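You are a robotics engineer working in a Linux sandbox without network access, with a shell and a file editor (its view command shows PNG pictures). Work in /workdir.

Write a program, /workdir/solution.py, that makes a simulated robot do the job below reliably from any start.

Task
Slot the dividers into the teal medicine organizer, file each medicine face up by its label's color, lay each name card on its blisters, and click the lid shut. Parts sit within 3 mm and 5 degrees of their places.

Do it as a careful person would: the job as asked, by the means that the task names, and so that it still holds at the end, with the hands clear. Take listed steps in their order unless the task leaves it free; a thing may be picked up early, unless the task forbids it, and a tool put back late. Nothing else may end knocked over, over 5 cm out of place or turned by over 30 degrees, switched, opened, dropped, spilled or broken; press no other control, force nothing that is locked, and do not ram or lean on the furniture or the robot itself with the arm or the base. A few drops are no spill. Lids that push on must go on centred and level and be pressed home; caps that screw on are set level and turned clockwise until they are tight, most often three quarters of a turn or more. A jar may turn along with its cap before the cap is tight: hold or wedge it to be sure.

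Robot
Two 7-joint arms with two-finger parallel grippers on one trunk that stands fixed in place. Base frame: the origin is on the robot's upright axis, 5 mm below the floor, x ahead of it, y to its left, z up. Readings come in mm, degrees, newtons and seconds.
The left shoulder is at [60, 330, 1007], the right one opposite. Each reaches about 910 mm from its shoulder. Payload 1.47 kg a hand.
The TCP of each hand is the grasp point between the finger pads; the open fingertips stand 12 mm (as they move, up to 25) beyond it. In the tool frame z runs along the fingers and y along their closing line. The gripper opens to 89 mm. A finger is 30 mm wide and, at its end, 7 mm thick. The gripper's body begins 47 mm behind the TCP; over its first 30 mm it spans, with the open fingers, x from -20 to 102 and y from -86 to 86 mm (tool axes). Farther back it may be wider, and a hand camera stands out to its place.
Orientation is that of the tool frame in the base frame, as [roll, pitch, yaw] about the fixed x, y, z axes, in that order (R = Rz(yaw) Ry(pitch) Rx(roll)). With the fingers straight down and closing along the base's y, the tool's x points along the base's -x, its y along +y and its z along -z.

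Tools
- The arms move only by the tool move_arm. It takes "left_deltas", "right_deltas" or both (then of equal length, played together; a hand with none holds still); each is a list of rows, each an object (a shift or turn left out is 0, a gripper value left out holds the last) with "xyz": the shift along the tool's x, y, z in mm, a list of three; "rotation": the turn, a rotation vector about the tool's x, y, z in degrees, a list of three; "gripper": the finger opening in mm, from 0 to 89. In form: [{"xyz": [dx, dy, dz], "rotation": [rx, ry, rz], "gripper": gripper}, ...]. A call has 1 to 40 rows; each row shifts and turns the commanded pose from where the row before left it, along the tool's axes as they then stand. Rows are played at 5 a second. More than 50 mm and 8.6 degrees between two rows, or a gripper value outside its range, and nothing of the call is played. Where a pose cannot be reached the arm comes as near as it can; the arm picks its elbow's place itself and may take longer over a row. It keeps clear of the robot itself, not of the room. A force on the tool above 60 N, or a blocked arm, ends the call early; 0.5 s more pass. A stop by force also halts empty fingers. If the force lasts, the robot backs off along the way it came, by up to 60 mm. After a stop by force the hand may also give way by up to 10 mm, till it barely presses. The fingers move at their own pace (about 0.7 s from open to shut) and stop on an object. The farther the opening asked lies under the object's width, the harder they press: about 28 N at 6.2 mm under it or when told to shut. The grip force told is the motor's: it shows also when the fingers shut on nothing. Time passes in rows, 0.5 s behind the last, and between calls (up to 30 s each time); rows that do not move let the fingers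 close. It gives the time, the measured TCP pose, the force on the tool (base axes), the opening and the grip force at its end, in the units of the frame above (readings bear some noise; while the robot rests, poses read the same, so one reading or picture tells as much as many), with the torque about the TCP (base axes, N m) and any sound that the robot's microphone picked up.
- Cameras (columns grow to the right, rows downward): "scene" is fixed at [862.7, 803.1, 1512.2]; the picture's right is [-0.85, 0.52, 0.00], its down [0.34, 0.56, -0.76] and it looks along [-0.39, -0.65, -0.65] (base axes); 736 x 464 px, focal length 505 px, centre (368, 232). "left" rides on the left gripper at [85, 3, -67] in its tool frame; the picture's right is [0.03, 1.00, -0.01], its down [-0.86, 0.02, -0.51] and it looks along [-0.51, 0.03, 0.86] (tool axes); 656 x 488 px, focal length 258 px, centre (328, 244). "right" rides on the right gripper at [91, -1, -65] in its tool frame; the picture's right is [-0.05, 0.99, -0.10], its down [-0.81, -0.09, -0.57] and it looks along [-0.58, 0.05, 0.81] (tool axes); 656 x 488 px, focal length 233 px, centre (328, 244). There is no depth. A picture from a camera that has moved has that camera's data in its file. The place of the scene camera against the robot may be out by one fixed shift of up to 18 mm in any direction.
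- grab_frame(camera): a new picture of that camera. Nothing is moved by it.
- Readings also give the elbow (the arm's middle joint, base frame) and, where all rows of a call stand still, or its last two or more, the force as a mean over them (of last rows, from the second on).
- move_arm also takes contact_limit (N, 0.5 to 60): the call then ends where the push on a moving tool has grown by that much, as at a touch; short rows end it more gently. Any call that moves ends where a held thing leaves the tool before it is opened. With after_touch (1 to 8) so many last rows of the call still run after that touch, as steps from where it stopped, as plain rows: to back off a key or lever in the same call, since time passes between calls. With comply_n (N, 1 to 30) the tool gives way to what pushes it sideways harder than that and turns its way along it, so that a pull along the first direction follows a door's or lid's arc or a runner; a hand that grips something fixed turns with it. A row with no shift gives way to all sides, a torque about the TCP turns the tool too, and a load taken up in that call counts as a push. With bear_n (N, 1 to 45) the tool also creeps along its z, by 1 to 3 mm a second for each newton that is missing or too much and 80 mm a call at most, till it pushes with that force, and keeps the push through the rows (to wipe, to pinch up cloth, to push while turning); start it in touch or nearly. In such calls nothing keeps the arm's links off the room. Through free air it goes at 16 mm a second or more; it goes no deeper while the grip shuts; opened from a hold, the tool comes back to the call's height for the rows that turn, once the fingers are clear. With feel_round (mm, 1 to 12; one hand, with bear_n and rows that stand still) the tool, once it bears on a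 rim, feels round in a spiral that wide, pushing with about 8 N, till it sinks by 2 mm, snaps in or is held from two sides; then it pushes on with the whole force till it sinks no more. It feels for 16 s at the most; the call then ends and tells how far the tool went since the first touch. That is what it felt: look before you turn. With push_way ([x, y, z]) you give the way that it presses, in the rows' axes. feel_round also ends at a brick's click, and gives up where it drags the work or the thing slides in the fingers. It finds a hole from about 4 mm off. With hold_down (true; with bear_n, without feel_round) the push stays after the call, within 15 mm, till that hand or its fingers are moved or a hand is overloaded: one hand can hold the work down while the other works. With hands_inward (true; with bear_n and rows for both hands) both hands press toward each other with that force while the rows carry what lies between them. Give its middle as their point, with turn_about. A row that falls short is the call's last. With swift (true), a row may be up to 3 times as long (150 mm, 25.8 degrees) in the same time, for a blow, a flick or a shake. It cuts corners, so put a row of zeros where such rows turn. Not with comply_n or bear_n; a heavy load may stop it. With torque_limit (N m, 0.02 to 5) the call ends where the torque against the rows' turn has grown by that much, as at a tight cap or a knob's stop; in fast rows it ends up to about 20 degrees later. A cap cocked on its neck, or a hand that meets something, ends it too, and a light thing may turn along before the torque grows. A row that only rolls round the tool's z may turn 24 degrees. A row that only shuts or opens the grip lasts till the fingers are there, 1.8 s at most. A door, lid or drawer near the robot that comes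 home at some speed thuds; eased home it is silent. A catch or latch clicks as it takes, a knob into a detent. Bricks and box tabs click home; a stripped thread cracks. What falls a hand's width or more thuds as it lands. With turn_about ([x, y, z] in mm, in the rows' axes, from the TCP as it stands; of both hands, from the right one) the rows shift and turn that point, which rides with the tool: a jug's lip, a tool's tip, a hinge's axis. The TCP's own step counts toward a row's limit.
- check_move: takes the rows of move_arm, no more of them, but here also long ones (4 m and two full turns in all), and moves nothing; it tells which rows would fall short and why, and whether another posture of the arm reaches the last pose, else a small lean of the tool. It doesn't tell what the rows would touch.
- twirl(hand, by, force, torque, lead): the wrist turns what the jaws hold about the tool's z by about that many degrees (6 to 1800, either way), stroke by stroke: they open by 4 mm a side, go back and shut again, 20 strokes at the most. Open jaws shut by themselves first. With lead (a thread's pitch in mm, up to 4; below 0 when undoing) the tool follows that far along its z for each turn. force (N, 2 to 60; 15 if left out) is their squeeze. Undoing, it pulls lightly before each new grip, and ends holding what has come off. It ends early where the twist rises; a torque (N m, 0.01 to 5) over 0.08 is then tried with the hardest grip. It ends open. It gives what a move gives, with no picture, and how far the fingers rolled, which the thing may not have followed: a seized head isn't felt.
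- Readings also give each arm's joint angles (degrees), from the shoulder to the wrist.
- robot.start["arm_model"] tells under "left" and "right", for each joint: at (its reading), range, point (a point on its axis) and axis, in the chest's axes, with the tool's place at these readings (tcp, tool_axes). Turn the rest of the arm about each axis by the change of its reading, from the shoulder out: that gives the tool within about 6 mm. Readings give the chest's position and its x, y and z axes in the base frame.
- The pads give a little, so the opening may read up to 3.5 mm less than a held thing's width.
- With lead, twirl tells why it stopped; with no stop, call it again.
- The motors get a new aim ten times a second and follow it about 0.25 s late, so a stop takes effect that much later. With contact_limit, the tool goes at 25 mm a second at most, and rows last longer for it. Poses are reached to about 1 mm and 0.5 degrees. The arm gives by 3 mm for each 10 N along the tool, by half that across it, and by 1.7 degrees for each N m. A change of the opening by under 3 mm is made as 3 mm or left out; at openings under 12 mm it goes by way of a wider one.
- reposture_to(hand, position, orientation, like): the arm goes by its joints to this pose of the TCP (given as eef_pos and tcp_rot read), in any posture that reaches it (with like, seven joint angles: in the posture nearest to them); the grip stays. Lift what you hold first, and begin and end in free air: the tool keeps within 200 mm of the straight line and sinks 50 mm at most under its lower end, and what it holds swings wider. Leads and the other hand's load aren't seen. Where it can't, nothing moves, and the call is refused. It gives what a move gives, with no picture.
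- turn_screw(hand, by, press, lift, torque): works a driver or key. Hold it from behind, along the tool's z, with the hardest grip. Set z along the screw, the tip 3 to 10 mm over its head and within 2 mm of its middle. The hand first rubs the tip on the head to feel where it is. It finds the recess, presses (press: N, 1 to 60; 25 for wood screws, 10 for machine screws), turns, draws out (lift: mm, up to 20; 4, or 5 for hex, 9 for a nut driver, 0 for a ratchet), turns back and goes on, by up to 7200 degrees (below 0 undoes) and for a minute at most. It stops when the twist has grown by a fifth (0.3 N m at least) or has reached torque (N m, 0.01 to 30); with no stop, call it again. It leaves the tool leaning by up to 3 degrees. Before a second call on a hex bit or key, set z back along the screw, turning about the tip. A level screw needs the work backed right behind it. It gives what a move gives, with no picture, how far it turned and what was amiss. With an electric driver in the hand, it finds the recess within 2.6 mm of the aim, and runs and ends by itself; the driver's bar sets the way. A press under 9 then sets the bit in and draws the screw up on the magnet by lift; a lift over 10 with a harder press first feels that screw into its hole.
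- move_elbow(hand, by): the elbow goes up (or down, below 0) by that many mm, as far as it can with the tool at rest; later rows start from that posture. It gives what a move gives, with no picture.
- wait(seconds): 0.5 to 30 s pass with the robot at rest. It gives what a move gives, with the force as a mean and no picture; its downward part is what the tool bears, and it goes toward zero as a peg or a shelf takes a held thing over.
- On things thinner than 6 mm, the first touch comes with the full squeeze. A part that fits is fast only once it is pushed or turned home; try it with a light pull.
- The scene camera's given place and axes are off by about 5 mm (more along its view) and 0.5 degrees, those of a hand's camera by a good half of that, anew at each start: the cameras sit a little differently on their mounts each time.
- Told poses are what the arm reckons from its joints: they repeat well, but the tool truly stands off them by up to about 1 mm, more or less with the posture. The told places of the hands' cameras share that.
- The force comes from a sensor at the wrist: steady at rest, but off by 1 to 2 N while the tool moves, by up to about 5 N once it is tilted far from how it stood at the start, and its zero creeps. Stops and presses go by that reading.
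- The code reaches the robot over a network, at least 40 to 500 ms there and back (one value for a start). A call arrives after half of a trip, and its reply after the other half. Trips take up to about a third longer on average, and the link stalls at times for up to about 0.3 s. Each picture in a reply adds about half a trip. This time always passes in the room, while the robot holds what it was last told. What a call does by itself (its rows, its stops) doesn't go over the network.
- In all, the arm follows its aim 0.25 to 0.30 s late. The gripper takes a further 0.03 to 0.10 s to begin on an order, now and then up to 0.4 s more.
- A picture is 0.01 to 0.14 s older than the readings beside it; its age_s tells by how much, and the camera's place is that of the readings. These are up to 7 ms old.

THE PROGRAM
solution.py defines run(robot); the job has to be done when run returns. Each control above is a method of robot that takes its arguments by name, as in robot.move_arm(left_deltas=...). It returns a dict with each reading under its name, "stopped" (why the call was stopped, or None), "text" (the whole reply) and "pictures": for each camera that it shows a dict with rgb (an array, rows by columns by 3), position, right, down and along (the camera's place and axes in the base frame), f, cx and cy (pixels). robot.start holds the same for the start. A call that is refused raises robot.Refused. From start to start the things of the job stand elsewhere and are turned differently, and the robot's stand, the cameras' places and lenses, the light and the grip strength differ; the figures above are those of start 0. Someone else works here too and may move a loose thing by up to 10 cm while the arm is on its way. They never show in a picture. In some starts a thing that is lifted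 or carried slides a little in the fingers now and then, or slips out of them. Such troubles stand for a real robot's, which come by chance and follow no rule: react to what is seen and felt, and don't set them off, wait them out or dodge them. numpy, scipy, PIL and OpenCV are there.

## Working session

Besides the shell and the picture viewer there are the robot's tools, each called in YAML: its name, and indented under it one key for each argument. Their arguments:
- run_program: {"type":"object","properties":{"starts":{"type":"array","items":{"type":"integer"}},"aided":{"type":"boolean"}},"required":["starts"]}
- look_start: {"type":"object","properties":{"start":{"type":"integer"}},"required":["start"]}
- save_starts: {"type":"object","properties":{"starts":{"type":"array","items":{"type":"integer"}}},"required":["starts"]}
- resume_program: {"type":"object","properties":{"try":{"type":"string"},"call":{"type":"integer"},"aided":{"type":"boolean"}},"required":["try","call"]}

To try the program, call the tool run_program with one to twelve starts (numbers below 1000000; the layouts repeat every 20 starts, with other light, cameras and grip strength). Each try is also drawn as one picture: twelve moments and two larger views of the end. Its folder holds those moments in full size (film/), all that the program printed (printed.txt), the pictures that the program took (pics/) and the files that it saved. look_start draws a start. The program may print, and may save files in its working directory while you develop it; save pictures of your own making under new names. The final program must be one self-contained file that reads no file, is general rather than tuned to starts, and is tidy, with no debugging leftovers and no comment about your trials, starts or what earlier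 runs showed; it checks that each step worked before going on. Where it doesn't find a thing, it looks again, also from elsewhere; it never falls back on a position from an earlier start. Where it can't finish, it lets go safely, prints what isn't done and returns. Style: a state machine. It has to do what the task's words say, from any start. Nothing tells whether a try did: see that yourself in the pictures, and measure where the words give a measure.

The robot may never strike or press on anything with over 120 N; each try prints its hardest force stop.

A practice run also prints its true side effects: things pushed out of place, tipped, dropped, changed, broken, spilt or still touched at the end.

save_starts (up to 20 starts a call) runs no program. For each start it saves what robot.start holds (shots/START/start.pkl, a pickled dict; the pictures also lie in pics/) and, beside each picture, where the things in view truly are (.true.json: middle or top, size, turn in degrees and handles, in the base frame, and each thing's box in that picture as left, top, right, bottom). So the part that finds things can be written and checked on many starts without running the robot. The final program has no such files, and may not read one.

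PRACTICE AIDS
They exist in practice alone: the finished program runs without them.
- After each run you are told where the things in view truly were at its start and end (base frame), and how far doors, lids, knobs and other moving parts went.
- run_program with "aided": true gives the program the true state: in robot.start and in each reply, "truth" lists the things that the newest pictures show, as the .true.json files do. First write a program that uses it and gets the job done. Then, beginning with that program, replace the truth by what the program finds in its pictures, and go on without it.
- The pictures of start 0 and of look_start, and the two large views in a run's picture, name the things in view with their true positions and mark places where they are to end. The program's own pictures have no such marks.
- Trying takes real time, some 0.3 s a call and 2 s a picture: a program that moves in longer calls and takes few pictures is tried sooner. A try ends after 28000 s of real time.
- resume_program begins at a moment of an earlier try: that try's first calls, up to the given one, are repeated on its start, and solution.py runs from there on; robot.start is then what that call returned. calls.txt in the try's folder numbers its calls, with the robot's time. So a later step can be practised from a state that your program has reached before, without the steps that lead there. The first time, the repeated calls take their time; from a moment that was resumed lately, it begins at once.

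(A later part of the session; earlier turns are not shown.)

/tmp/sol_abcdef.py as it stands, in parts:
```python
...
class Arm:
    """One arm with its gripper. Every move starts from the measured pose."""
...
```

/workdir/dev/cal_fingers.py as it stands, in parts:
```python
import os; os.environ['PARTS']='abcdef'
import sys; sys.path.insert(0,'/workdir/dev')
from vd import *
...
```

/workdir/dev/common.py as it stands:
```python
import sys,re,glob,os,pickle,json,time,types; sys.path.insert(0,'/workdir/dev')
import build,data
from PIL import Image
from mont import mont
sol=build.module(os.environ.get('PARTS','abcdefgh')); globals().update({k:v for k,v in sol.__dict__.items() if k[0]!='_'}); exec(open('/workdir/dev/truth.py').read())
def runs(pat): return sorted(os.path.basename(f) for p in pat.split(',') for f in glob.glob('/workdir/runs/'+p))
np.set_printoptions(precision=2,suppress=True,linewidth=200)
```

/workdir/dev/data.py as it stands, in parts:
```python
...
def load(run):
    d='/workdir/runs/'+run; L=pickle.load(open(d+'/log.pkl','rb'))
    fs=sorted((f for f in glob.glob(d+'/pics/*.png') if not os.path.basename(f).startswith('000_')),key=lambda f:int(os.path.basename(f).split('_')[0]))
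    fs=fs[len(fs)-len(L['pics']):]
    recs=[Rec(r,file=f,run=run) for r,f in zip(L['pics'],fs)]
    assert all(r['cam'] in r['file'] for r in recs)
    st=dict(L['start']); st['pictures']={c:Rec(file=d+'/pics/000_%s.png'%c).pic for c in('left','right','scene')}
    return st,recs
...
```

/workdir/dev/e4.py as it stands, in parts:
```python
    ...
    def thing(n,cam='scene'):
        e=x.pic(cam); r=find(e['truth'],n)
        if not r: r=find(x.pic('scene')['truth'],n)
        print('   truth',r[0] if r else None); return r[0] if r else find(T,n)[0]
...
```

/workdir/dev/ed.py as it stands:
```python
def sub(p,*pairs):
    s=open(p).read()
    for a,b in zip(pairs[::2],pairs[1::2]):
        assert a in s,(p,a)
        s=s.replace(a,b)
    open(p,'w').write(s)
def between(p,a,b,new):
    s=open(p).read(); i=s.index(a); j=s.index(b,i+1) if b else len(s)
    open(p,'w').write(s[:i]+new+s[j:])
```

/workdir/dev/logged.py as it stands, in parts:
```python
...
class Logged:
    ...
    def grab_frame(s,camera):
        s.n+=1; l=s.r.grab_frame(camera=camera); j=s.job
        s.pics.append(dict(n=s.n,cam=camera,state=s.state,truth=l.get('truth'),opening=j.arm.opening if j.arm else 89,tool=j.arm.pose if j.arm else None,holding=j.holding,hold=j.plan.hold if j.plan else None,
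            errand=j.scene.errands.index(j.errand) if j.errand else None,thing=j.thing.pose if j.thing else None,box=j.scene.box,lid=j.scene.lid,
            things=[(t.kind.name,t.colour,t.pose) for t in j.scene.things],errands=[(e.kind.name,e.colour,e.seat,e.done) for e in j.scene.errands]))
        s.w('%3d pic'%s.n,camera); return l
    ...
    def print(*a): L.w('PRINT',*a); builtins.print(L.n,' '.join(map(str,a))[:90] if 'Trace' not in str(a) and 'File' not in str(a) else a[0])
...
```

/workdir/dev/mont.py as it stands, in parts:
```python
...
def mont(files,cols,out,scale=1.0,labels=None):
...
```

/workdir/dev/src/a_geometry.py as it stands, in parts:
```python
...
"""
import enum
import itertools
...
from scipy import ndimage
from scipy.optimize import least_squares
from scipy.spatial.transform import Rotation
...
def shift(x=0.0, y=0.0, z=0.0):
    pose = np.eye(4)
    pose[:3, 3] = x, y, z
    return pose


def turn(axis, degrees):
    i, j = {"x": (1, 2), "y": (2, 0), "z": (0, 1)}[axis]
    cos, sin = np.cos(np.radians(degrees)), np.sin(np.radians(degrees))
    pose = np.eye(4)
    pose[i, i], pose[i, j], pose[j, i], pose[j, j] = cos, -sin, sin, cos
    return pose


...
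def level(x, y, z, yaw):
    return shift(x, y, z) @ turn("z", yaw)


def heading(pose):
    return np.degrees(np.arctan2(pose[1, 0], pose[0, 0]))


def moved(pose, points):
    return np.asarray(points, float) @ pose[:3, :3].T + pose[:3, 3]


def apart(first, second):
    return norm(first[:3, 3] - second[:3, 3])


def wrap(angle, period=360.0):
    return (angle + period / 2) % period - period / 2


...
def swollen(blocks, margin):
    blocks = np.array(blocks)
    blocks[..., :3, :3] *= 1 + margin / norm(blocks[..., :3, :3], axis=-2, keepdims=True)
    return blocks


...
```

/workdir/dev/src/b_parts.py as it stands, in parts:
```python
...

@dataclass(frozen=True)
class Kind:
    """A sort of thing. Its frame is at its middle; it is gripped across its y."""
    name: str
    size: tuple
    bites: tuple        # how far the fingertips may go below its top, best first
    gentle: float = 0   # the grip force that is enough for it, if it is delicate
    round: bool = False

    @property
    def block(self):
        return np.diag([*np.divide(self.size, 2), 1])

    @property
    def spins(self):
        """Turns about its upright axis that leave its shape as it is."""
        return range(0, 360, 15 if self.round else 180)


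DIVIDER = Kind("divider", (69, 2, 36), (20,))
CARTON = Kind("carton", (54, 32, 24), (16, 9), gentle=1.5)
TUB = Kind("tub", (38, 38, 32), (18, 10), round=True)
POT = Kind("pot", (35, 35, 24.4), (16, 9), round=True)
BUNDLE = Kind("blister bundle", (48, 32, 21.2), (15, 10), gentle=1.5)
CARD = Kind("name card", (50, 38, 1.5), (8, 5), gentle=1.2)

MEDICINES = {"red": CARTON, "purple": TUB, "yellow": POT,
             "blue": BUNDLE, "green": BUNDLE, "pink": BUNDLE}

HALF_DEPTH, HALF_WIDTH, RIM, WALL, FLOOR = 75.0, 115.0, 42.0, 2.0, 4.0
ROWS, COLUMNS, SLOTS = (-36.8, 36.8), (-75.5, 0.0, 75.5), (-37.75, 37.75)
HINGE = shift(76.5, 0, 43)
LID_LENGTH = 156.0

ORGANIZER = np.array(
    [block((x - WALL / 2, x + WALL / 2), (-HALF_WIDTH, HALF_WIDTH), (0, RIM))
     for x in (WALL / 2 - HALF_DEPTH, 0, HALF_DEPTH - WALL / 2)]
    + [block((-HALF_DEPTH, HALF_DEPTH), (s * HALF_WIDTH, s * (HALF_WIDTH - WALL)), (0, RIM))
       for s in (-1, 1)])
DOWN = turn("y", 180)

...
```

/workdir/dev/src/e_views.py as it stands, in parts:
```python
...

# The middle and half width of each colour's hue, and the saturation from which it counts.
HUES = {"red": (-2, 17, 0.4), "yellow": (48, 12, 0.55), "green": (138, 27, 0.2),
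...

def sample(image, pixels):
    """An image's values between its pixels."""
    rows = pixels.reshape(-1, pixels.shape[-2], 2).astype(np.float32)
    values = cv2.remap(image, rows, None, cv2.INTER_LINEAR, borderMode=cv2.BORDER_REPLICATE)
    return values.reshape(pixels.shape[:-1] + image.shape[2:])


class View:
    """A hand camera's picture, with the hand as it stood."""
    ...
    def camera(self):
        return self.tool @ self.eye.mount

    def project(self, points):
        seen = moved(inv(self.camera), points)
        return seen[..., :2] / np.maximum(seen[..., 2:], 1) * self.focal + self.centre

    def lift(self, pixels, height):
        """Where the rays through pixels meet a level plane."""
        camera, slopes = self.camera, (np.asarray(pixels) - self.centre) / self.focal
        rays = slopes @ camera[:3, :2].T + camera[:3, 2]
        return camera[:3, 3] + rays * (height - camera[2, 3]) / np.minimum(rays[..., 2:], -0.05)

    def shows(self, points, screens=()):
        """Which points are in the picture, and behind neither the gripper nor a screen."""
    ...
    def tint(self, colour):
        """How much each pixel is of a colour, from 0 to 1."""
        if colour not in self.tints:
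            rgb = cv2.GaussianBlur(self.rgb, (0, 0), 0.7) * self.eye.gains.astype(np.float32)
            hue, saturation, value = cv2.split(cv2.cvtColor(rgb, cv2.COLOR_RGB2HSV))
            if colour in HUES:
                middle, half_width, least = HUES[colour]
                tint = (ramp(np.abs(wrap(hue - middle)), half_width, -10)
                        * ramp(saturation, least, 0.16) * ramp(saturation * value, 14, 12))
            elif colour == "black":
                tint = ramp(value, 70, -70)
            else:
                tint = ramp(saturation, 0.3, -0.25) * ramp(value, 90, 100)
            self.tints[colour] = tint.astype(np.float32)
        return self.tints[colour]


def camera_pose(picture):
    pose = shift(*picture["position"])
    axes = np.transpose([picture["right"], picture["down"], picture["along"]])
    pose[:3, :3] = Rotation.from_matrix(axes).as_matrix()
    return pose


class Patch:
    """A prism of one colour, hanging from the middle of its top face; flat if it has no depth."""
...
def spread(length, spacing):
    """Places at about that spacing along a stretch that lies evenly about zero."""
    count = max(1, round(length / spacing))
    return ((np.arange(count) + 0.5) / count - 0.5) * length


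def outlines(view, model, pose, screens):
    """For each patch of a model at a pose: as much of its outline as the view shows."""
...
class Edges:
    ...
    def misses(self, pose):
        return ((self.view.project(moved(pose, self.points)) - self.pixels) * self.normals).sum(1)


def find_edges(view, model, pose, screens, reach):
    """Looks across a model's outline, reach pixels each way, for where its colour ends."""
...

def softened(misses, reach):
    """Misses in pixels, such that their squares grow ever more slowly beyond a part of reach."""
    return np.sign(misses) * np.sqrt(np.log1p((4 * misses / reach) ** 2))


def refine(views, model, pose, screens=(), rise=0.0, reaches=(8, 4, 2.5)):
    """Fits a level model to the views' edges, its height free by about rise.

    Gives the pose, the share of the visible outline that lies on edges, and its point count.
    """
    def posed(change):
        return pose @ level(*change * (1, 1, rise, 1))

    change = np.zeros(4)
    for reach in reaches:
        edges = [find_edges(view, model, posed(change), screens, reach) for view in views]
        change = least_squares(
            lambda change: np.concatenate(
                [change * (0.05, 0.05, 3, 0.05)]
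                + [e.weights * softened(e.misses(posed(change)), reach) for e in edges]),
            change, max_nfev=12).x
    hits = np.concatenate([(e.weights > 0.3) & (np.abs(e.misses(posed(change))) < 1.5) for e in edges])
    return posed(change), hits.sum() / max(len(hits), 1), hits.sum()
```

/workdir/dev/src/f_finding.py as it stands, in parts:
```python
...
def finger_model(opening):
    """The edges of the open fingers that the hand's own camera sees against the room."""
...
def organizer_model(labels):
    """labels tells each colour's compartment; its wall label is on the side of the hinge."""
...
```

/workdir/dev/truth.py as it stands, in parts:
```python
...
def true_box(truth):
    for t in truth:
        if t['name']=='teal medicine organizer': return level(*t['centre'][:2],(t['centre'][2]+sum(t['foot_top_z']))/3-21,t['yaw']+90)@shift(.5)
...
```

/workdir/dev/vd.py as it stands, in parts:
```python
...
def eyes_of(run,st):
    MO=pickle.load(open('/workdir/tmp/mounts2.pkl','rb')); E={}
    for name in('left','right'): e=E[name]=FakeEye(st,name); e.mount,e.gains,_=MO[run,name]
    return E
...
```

View /workdir/tmp/m.png

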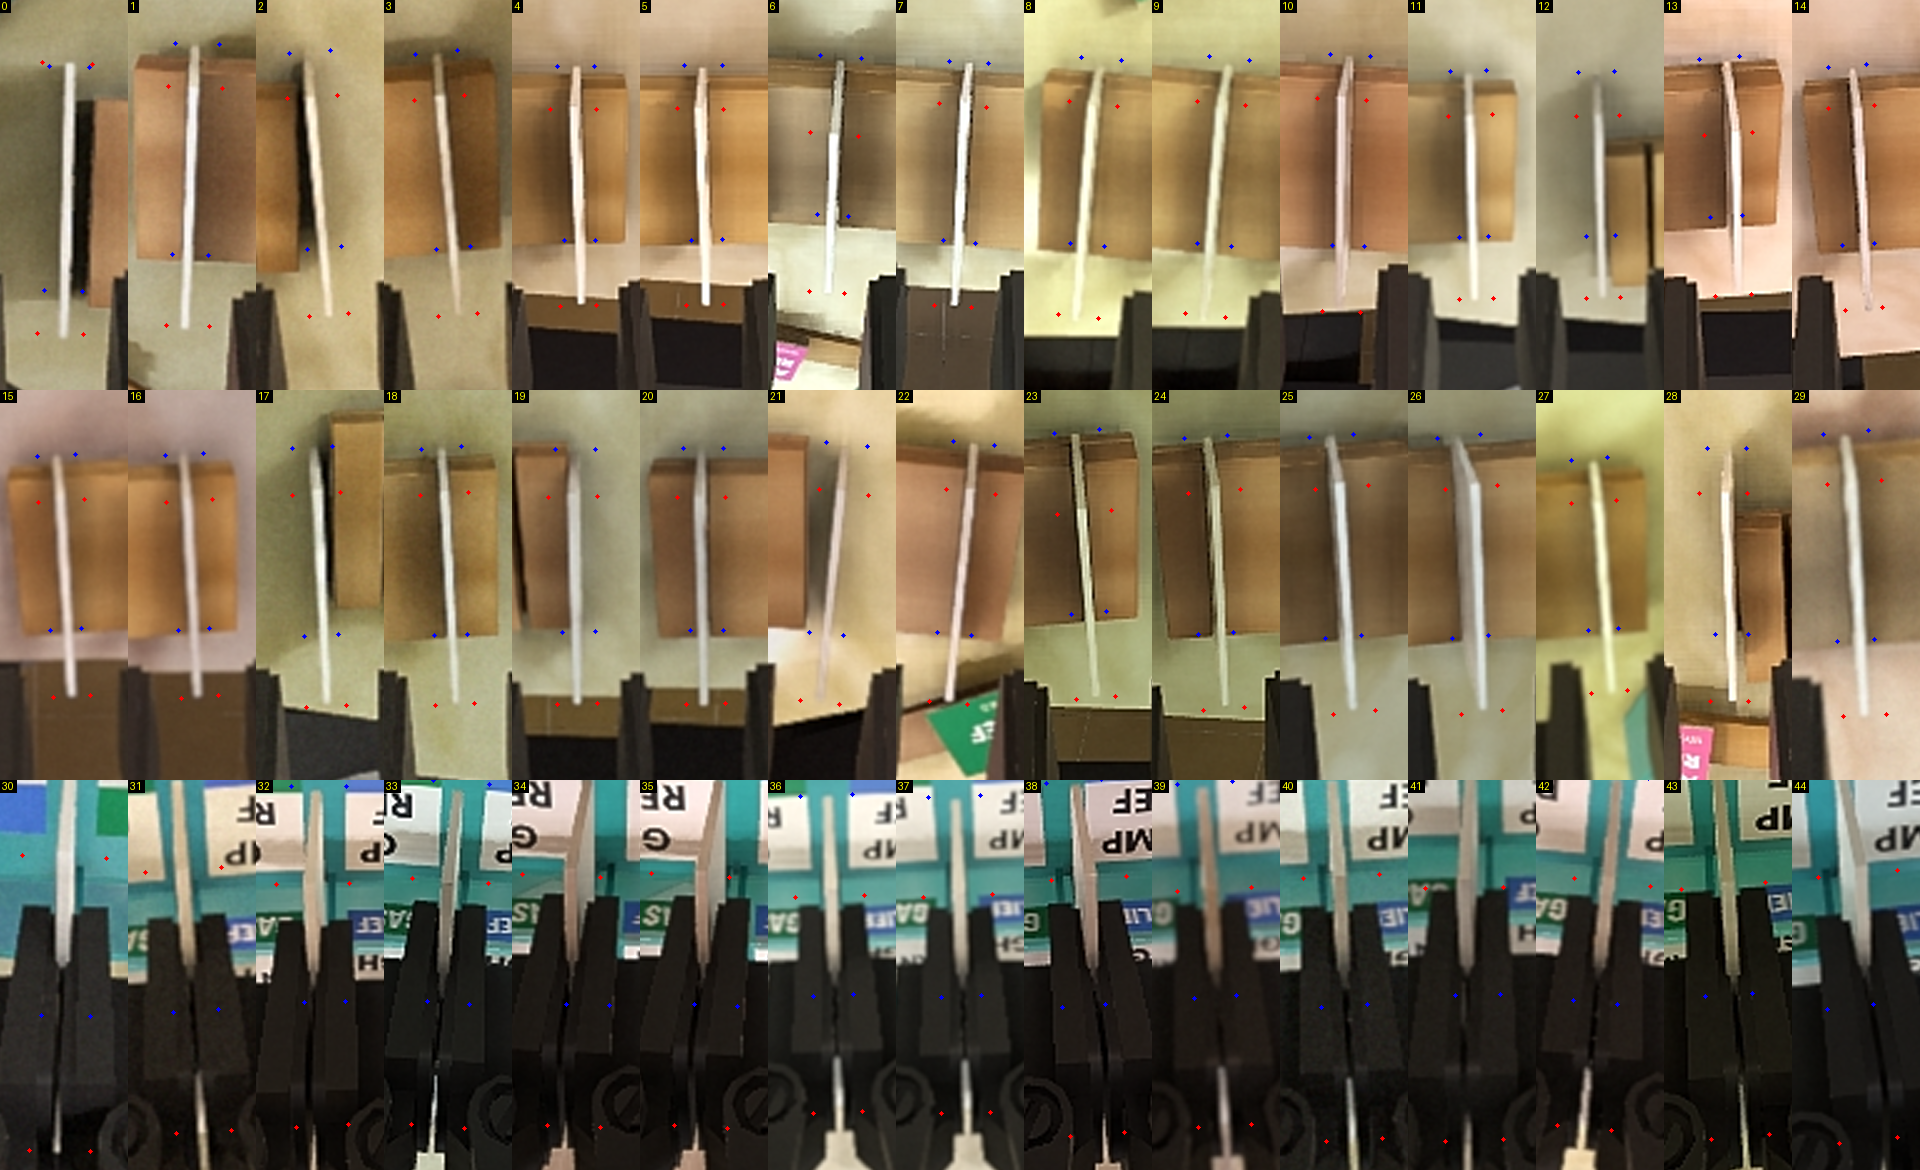

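```bash
cd /workdir && python3 - <<'E'
import sys; sys.path.insert(0,'/workdir/dev')
from ed import *
f='/workdir/dev/src/e_views.py'
between(f,'# The middle and half','def sample','''# The middle and half width of each colour's hue, and the saturations over which it sets in.
HUES = {"red": (-1, 16, 0.2, 0.55), "yellow": (50, 12, 0.3, 0.7), "green": (143, 27, 0.1, 0.3),
        "teal": (183, 20, 0.08, 0.25), "blue": (222, 20, 0.14, 0.36),
        "purple": (266, 28, 0.1, 0.35), "pink": (331, 22, 0.1, 0.32)}


def ramp(values, zero, one):
    return np.clip((values - zero) / (one - zero), 0, 1)


''')
between(f,'            if colour in HUES:','            self.tints[colour] =','''            if colour in HUES:
                middle, half_width, pale, full = HUES[colour]
                tint = (ramp(np.abs(wrap(hue - middle)), half_width + 5, half_width - 5)
                        * ramp(saturation, pale, full) * ramp(saturation * value, 8, 20))
            elif colour == "black":
                tint = ramp(value, 105, 35)
            elif colour == "white":
                tint = ramp(saturation, 0.36, 0.1) * ramp(value, 40, 140)
            elif colour == "white line":
                whiteness = rgb.min(axis=2)
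                ridge = cv2.morphologyEx(whiteness, cv2.MORPH_TOPHAT, disc(9))
                tint = ramp(ridge / (whiteness + 30), 0.02, 0.25) ** 0.7 * self.tint("white")
''')
sub(f,'def sample(','''def disc(width):
    return cv2.getStructuringElement(cv2.MORPH_ELLIPSE, (width, width))


def sample(''','def softened(','''def contrast(views, model, pose, screens, margin, offsets=((0, 0, 0),)):
    """For offsets from a pose: how much more colour lies inside the outline than outside."""
    total, count = np.zeros(len(offsets)), 10
    for view in views:
        for patch, (points, outward, _) in outlines(view, model, pose, screens):
            for sign, way in ((1, -min(margin, min(patch.size[:2]) / 2)), (-1, margin)):
                places = moved(pose, points + way * outward) + np.array(offsets)[:, None]
                total += sign * sample(view.tint(patch.colour), view.project(places)).sum(axis=1)
            count += len(points)
    return total / count


def search(views, model, guesses, screens, span, step):
    """The pose with the best contrast on a grid about any of the guesses."""
    grid = np.arange(-span, span + 0.1, step)
    offsets = np.array([(x, y, 0) for x in grid for y in grid])
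    ratings = np.array([contrast(views, model, guess, screens, max(step, 2.5), offsets)
                        for guess in guesses])
    guess, offset = np.unravel_index(ratings.argmax(), ratings.shape)
    return shift(*offsets[offset]) @ guesses[guess]


def softened(''')
between(f,'def refine(',None,'''@dataclass
class Fit:
    pose: np.ndarray
    share: float    # of the visible outline that lies on edges
    count: int      # of such outline points


def refine(views, model, pose, screens=(), rise=0.0, reaches=(8, 4, 2.5)):
    """Fits a level model to the views' edges, its height free by about rise."""
    def posed(change):
        return pose @ level(*change * (1, 1, rise, 1))

    change = np.zeros(4)
    for reach in reaches:
        edges = [find_edges(view, model, posed(change), screens, reach) for view in views]
        change = least_squares(
            lambda change: np.concatenate(
                [change * (0.05, 0.05, 3, 0.05)]
                + [e.weights * softened(e.misses(posed(change)), reach) for e in edges]),
            change, max_nfev=12).x
    hits = np.concatenate([(e.weights > 0.3) & (np.abs(e.misses(posed(change))) < 1.5) for e in edges])
    return Fit(posed(change), hits.sum() / max(len(hits), 1), hits.sum())


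class Eye:
    """A hand's camera, with its place on the hand and its white balance."""

    def __init__(self, robot, arm):
        self.robot, self.arm = robot, arm
        picture = robot.start["pictures"][arm.name]
        self.mount = self.told_mount = inv(arm.pose) @ camera_pose(picture)
        self.gains = np.ones(3)
        self.first = View(self, picture)

    def look(self):
        return View(self, self.robot.grab_frame(camera=self.arm.name)["pictures"][self.arm.name])

    def find_mount(self, views):
        """Corrects the camera's place by where the views show the wide open fingers."""
        view = copy.copy(views[0])
        view.rgb, view.screens, view.tints = np.max([v.rgb for v in views], axis=0), [], {}
        fit = refine([view], finger_model(view.opening), view.tool, rise=30, reaches=(16, 10, 5, 2.5))
        if fit.share > 0.8:
            self.mount = inv(fit.pose) @ view.camera
        return fit.share > 0.8

    def balance(self, view, box):
        """Takes the black and white parts of the floor labels for neutral."""
        points = moved(box, [(x + 13.5 + a, y + b, FLOOR) for x in ROWS for y in COLUMNS
                             for a in spread(27, 1.5) for b in spread(54, 1.5)])
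        rgb = sample(view.rgb, view.project(points))
        usable = view.shows(points, box @ swollen(ORGANIZER, 3)) & (np.abs(rgb.max(1) - 165) < 75)
        if usable.sum() > 100:
            self.gains, view.tints = rgb[usable].mean() / rgb[usable].mean(axis=0), {}


''')
sub('/workdir/dev/src/a_geometry.py','import enum','import copy\nimport enum')
sub('/workdir/dev/src/b_parts.py','''    round: bool = False
''','''    round: bool = False
    rests: tuple = (0,)  # how high above the counter it may be found lying
''','(69, 2, 36), (20,))','(69, 2, 36), (20,), rests=(5, 0))','gentle=1.2)','gentle=1.2, rests=(14, 0))')
E
cat >> dev/src/f_finding.py <<'E'
def thing_model(kind, colour):
    top = shift(z=kind.size[2] / 2)
    if kind is BUNDLE:
        return [Patch(colour, shift(x, y, 7.7), (9, 9), round=True, spacing=2.5)
                for x in (-16, 0.5, 16) for y in (-8, 8)]
    if kind is DIVIDER:
        return [Patch("white line", top, (69, 2), sides=(1, 3)),
                Patch("white line", top, (69, 2), spacing=0.6, sides=(0, 2)),
                Patch("white line", top, (69, 2, 31), spacing=0.6, sides=(0, 2))]
    return [Patch(colour, top, kind.size, kind.round, spacing=2.5)]


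def blobs(view, colour, gap):
    """The outlines of a colour's areas in a picture, with gaps of some pixels closed."""
    mask = cv2.morphologyEx(np.uint8(view.tint(colour) > 0.5), cv2.MORPH_CLOSE, disc(gap))
    contours = cv2.findContours(mask, cv2.RETR_EXTERNAL, cv2.CHAIN_APPROX_SIMPLE)[0]
    return [contour[:, 0] for contour in sorted(contours, key=cv2.contourArea, reverse=True)]


def strokes(view):
    """The ends of the thin white lines in a picture."""
    mask = np.uint8(view.tint("white line") > 0.4)
    lines = cv2.HoughLinesP(mask, 1, np.pi / 180, 25, minLineLength=25, maxLineGap=2)
    return [] if lines is None else list(lines.reshape(-1, 2, 2))


def footprint(view, pixels, height):
    """The level pose, length and width of the rectangle round pixels that lie at a height."""
    (x, y), (a, b), angle = cv2.minAreaRect(np.float32(view.lift(pixels, height)[:, :2]))
    return level(x, y, height, angle + 90 * (a < b)), max(a, b), min(a, b)


def find_organizer(view):
    """The organizer's pose from one picture; its size there tells how far below it stands."""
    model, best = organizer_model({}), Fit(None, 0, 0)
    for blob in blobs(view, "teal", 5)[:2]:
        mask = cv2.fillPoly(np.zeros(view.rgb.shape[:2], np.uint8), [blob], 1)
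        pixels = np.argwhere(cv2.morphologyEx(mask, cv2.MORPH_OPEN, disc(11)))[:, ::-1]
        if len(pixels) < 1500:
            continue
        drop = 100 * 245 / footprint(view, pixels, view.camera[2, 3] - 100)[1]
        guesses = [footprint(view, pixels, view.camera[2, 3] - drop * scale)[0]
                   @ level(0, 0, -RIM / 2, side + angle)
                   for scale in (0.84, 0.92, 1, 1.08) for side in (-90, 90) for angle in (-7, 0, 7)]
        pose = search([view], model, guesses, (), 30, 6)
        fit = refine([view], model, pose, pose @ ORGANIZER, rise=60, reaches=(10, 7, 4, 2.5))
        if fit.share > 0.55 and fit.count > max(best.count, 120):
            best = fit
    return best


def read_labels(view, box):
    """Each colour's compartment, by the floor labels; None if one of them is not plain."""
    cells = list(itertools.product(ROWS, COLUMNS))
    bands = moved(box, [[(x - 7 + a, y + b, FLOOR) for a in spread(5, 1) for b in spread(40, 2)]
                        for x, y in cells])
    match = np.array([sample(view.tint(colour), view.project(bands)).mean(axis=1)
                      for colour in MEDICINES])
    colours, places = linear_sum_assignment(-match)
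    if match[colours, places].min() > 0.4:
        return {colour: cells[place] for colour, place in zip(MEDICINES, places)}
    return None


def fit_thing(views, kind, colour, guesses, screens, span=8, sweep=12):
    """The best fit for a thing within span mm and sweep degrees of any of the guesses."""
    model = thing_model(kind, colour)
    step, angle = (1.5, 2.5) if kind is DIVIDER else (2.5, 7.5)
    angles = [0] if kind.round else spread(2 * sweep + angle, angle)
    guesses = [guess @ turn("z", angle) for guess in guesses for angle in angles]
    pose = search(views, model, guesses, screens, span, step)
    return refine(views, model, pose, screens, reaches=(6, 4, 2.5))


def sightings(view, kind, colour, scene):
    """Rough poses of whatever in a picture has about the colour and the size of a thing."""
    poses = []
    for pixels in strokes(view) if kind is DIVIDER else blobs(view, colour, 11)[:12]:
        for rest in kind.rests:
            pose, length, width = footprint(view, pixels, scene.counter + rest + kind.size[2] / 2)
            if (0.55 < length / kind.size[0] < 2.5 and apart(pose, view.camera) < 520
                    and width > 0.4 * kind.size[1] - 1
                    and not any(apart(pose, other) < 5 for other in poses)):
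                poses.append(pose)
    return poses


E
sed -i 's/^from scipy import ndimage\n//; s/import least_squares$/import least_squares, linear_sum_assignment/' dev/src/a_geometry.py; sed -i '/^from scipy import ndimage/d' dev/src/a_geometry.py
cat > dev/t_box.py <<'E'
import os; os.environ['PARTS']='abcdef'
import sys; sys.path.insert(0,'/workdir/dev')
from vd import *
ims=[];lab=[]
for d in sorted(glob.glob('/workdir/shots/*'),key=lambda d:int(d.split('/')[-1])):
    st=pickle.load(open(d+'/start.pkl','rb')); T=sum((json.load(open(f)) for f in glob.glob(d+'/pics/*.true.json')),[]); B=true_box(T)
    robot=types.SimpleNamespace(start=st); out=[]
    for name in('left','right'):
        e=Eye(robot,Arm(robot,name)); t=time.time(); ok=e.find_mount([e.first]); f=find_organizer(e.first)
        out.append('%s %s'%('M' if ok else '-','none' if f.pose is None else '%.1f %.1f/%.2f %d'%(apart(B,f.pose),heading(inv(B)@f.pose),f.share,f.count)))
        if f.pose is None or apart(B,f.pose)>10: ims.append(Image.fromarray(e.first.rgb.astype(np.uint8))); lab.append(d+name)
    print(d.split('/')[-1],*out,sep=' | ',end=' || ')
print(time.time()-t); mont(ims[:20],5,'/workdir/tmp/m.png',.6,lab)
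E
python3 dev/t_box.py
```

```text
Traceback (most recent call last):
  File "/workdir/dev/t_box.py", line 6, in <module>
    st=pickle.load(open(d+'/start.pkl','rb')); T=sum((json.load(open(f)) for f in glob.glob(d+'/pics/*.true.json')),[]); B=true_box(T)
                                                 ~~~^^^^^^^^^^^^^^^^^^^^^^^^^^^^^^^^^^^^^^^^^^^^^^^^^^^^^^^^^^^^^^^^^^^
TypeError: can only concatenate list (not "dict") to list
```

```bash
cd /workdir && head -c 300 shots/0/pics/*left.true.json; sed -i "s/json.load(open(f)) for/json.load(open(f))['things'] for/" dev/t_box.py; python3 dev/t_box.py
```

```text
{"time_s": 0.0, "things": [{"name": "teal medicine organizer", "centre": [544.0, 198.0, 846.0], "size": [230.0, 151.0, 42.0], "yaw": -99.0, "tilt": 0, "foot_top_z": [825.0, 867.0], "box": [77, 190, 284, 320]}, {"name": "white divider", "centre": [505.0, 38.0, 843.0], "size": [2.0, 69.0, 36.0], "yaw"0 | M 2.5 0.0/0.78 149 | M 3.3 0.2/0.81 278 || 1 | M 3.2 0.1/0.93 323 | M 3.3 0.2/0.90 334 || 2 | M 2.6 -0.0/0.91 276 | M 2.7 -0.2/0.82 298 || 3 | M none | M 3.0 0.5/0.91 285 || 4 | M 2.9 -0.5/0.84 321 | M 0.8 -0.4/0.96 237 || 5 | M none | M 3.9 0.2/0.97 234 || 6 | M 4.8 0.2/0.95 286 | M none || 7 | M 1.1 0.1/0.96 364 | M 1.8 0.4/0.94 263 || 8 | M none | M none || 9 | M 2.7 -0.5/0.74 281 | M 3.1 -0.4/0.77 291 || 10 | M none | M 29.3 179.9/0.69 233 || 11 | M 4.7 0.5/0.90 343 | M 3.2 0.5/0.92 347 || 12 | M none | M none || 13 | M 1.7 -0.3/0.96 237 | M 2.2 -0.2/0.82 279 || 14 | M 4.3 0.0/0.97 351 | M 5.4 -0.2/0.96 259 || 15 | M none | M 0.1 0.4/0.99 277 || 16 | M 2.5 -0.2/0.85 323 | M 2.0 -0.0/0.82 269 || 17 | M 1.3 -0.1/0.87 303 | M 1.4 -0.3/0.83 290 || 18 | M none | M 2.1 -0.5/0.86 297 || 19 | M none | M none || 20 | M none | M none || 21 | M none | M none || 22 | M none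 | M 1.1 -0.1/0.85 257 || 23 | M none | M 3.8 0.4/0.92 307 || 24 | M none | M none || 25 | M none | M none || 26 | M 2.6 0.1/0.80 287 | M 3.0 0.1/0.92 293 || 27 | M 3.0 -1.2/0.77 291 | M 2.5 0.3/0.69 251 || 40 | M none | M 3.4 0.3/0.69 253 || 41 | M 2.9 0.1/0.94 348 | M none || 42 | M none | M none || 43 | M 2.0 0.0/0.79 244 | M 2.1 0.2/0.83 197 || 1000 | M 6.0 0.1/0.82 290 | M none || 1001 | M none | M none || 1002 | M 1.1 -0.1/0.77 285 | M 1.9 -0.1/0.85 234 || 1003 | M 1.5 0.1/0.88 327 | M 2.7 0.3/0.82 313 || 500000 | M 0.6 0.0/0.93 283 | M 3.1 0.1/0.81 291 || 500001 | M none | M 4.5 0.1/0.91 325 || 999998 | M none | M none || 999999 | M 2.2 -0.1/0.93 273 | M 4.2 -0.2/0.95 252 || 0.16875624656677246
```

View /workdir/tmp/m.png

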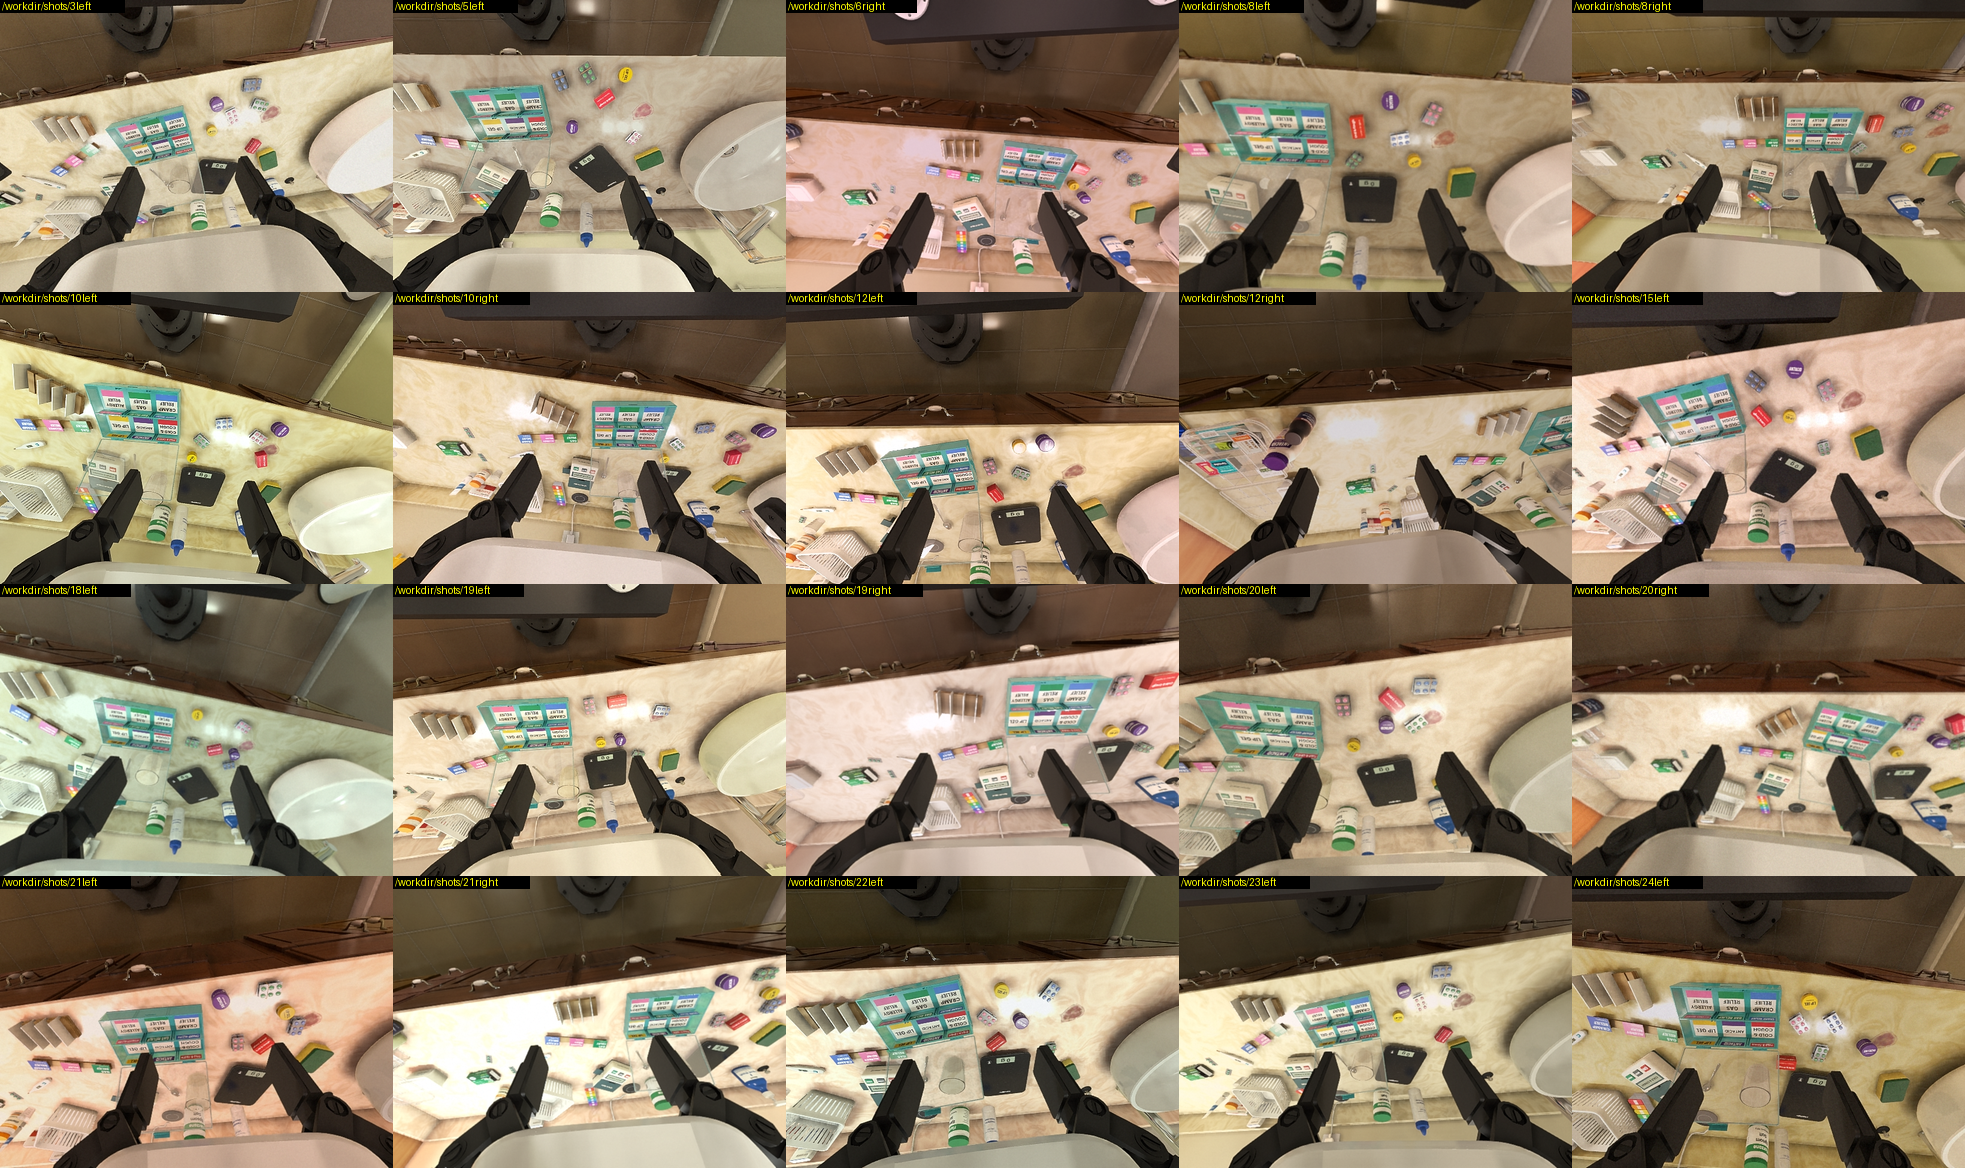

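```bash
cd /workdir && sed -i 's/ims.append(Image.fromarray(e.first.rgb.astype(np.uint8)))/ims.append(crop((e.first.rgb*.3+175*e.first.tint("teal")[...,None]).astype(np.uint8),e.first,B[:3,3],300,200,1))/; s/,5,.\/workdir\/tmp\/m.png.,.6/,6,"\/workdir\/tmp\/m.png",1/; s/ims\[:20\]/ims[:18]/' dev/t_box.py && sed -i "s/^    print(d.split.*/    N+=out/; s/^ims=\[\];/N=[];ims=[];/; s/^print(time.time()-t);/print(time.time()-t,len(ims),[n for n in N if n[0]=='-' or 'none' not in n and float(n.split()[1])>6]);/" dev/t_box.py && python3 dev/t_box.py; cat > /tmp/l.py <<'E'
import os; os.environ['PARTS']='abcdef'
import sys; sys.path.insert(0,'/workdir/dev')
from vd import *
A=[]
for run in runs('007*,008*'):
    st,recs=data.load(run); E=eyes_of(run,st)
    for n,e in E.items():
        c=st['pictures'][n]['rgb'].reshape(-1,3).astype(float); c=c[np.abs(c.max(1)-185)<60].mean(0); A.append([*np.log(c.mean()/c),*np.log(e.gains)])
A=np.array(A); print(A.mean(0),A.std(0),(A[:,:3]-A[:,3:]).std(0),(.5*A[:,:3]-A[:,3:]).std(0))
E
python3 /tmp/l.py
```

```text
0.15121030807495117 33 ['M 29.3 179.9/0.69 233']
[-0.1  -0.04  0.16 -0.06 -0.01  0.08] [0.03 0.03 0.04 0.03 0.02 0.04] [0.02 0.01 0.02] [0.02 0.01 0.02]
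```

View /workdir/tmp/m.png

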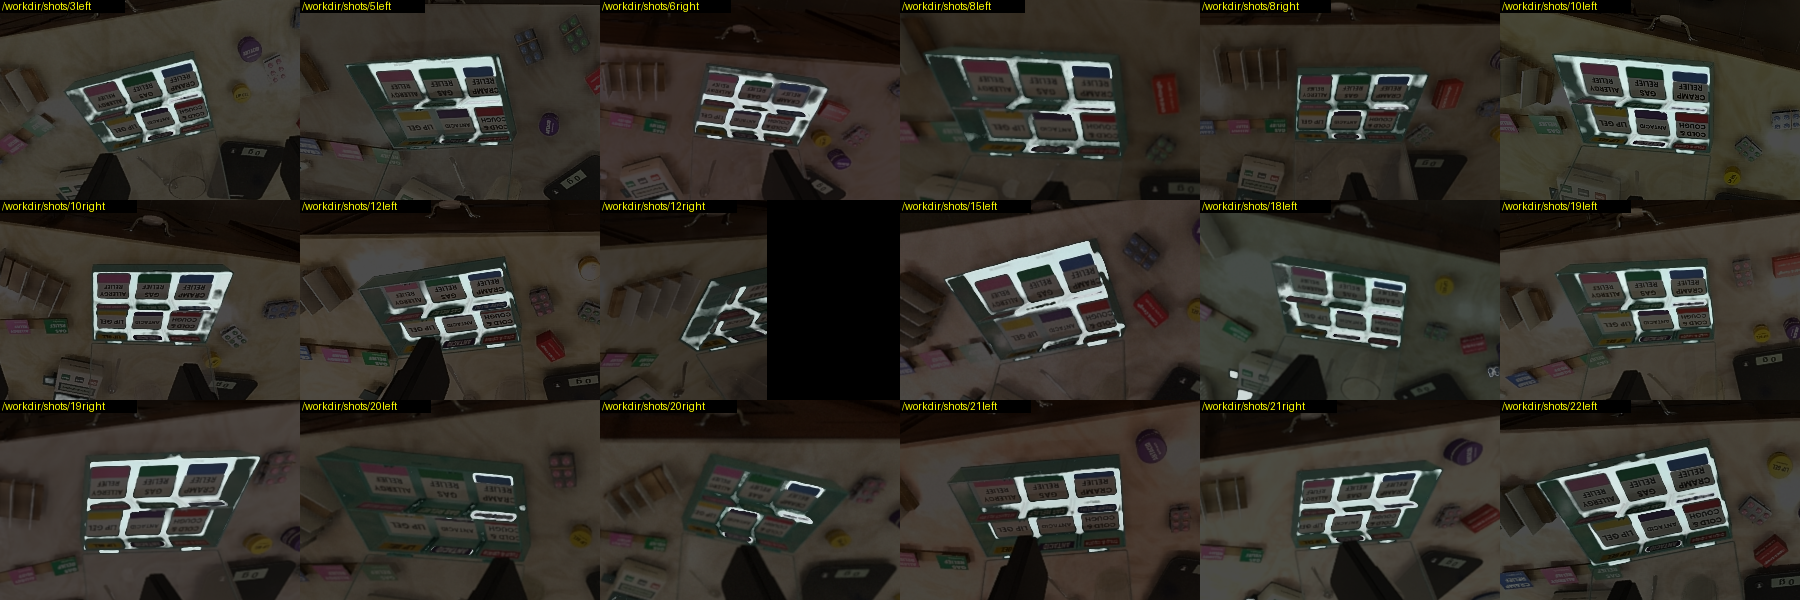

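```bash
cd /workdir && python3 - <<'E'
import sys; sys.path.insert(0,'/workdir/dev')
from ed import *
f='/workdir/dev/src/e_views.py'
sub(f,'(183, 20, 0.08, 0.25)','(178, 30, 0.08, 0.25)','''        self.gains = np.ones(3)
''','''        self.gains = neutralizing(picture["rgb"].reshape(-1, 3)) ** 0.65
''','''        rgb = sample(view.rgb, view.project(points))
        usable = view.shows(points, box @ swollen(ORGANIZER, 3)) & (np.abs(rgb.max(1) - 165) < 75)
        if usable.sum() > 100:
            self.gains, view.tints = rgb[usable].mean() / rgb[usable].mean(axis=0), {}
''','''        points = points[view.shows(points, box @ swollen(ORGANIZER, 3))]
        self.gains, view.tints = neutralizing(sample(view.rgb, view.project(points))), {}
''','def disc(','''def neutralizing(colours):
    """The gains that make some colours gray on the whole, the dark and the glaring left out."""
    total = colours[np.abs(colours.max(axis=1) - 165.0) < 75].sum(axis=0) + 1000.0
    return total.mean() / total


def disc(''')
between('/workdir/dev/src/f_finding.py','        guesses = [footprint','    return best','''        for side in (-90, 90):
            guesses = [footprint(view, pixels, view.camera[2, 3] - drop * scale)[0]
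                       @ level(0, 0, -RIM / 2, side + angle)
                       for scale in (0.84, 0.92, 1, 1.08) for angle in (-7, 0, 7)]
            pose = search([view], model, guesses, (), 30, 6)
            fit = refine([view], model, pose, pose @ ORGANIZER, rise=60, reaches=(10, 7, 4, 2.5))
            if fit.share > max(best.share, 0.6) and fit.count > 120:
                best = fit
''')
E
python3 dev/t_box.py
```

```text
0.15298819541931152 4 ['- 1.3 0.3/0.96 364', 'M 28.9 179.8/0.97 186', 'M 10.2 -0.4/0.79 170', 'M 27.6 -179.5/0.88 182']
```

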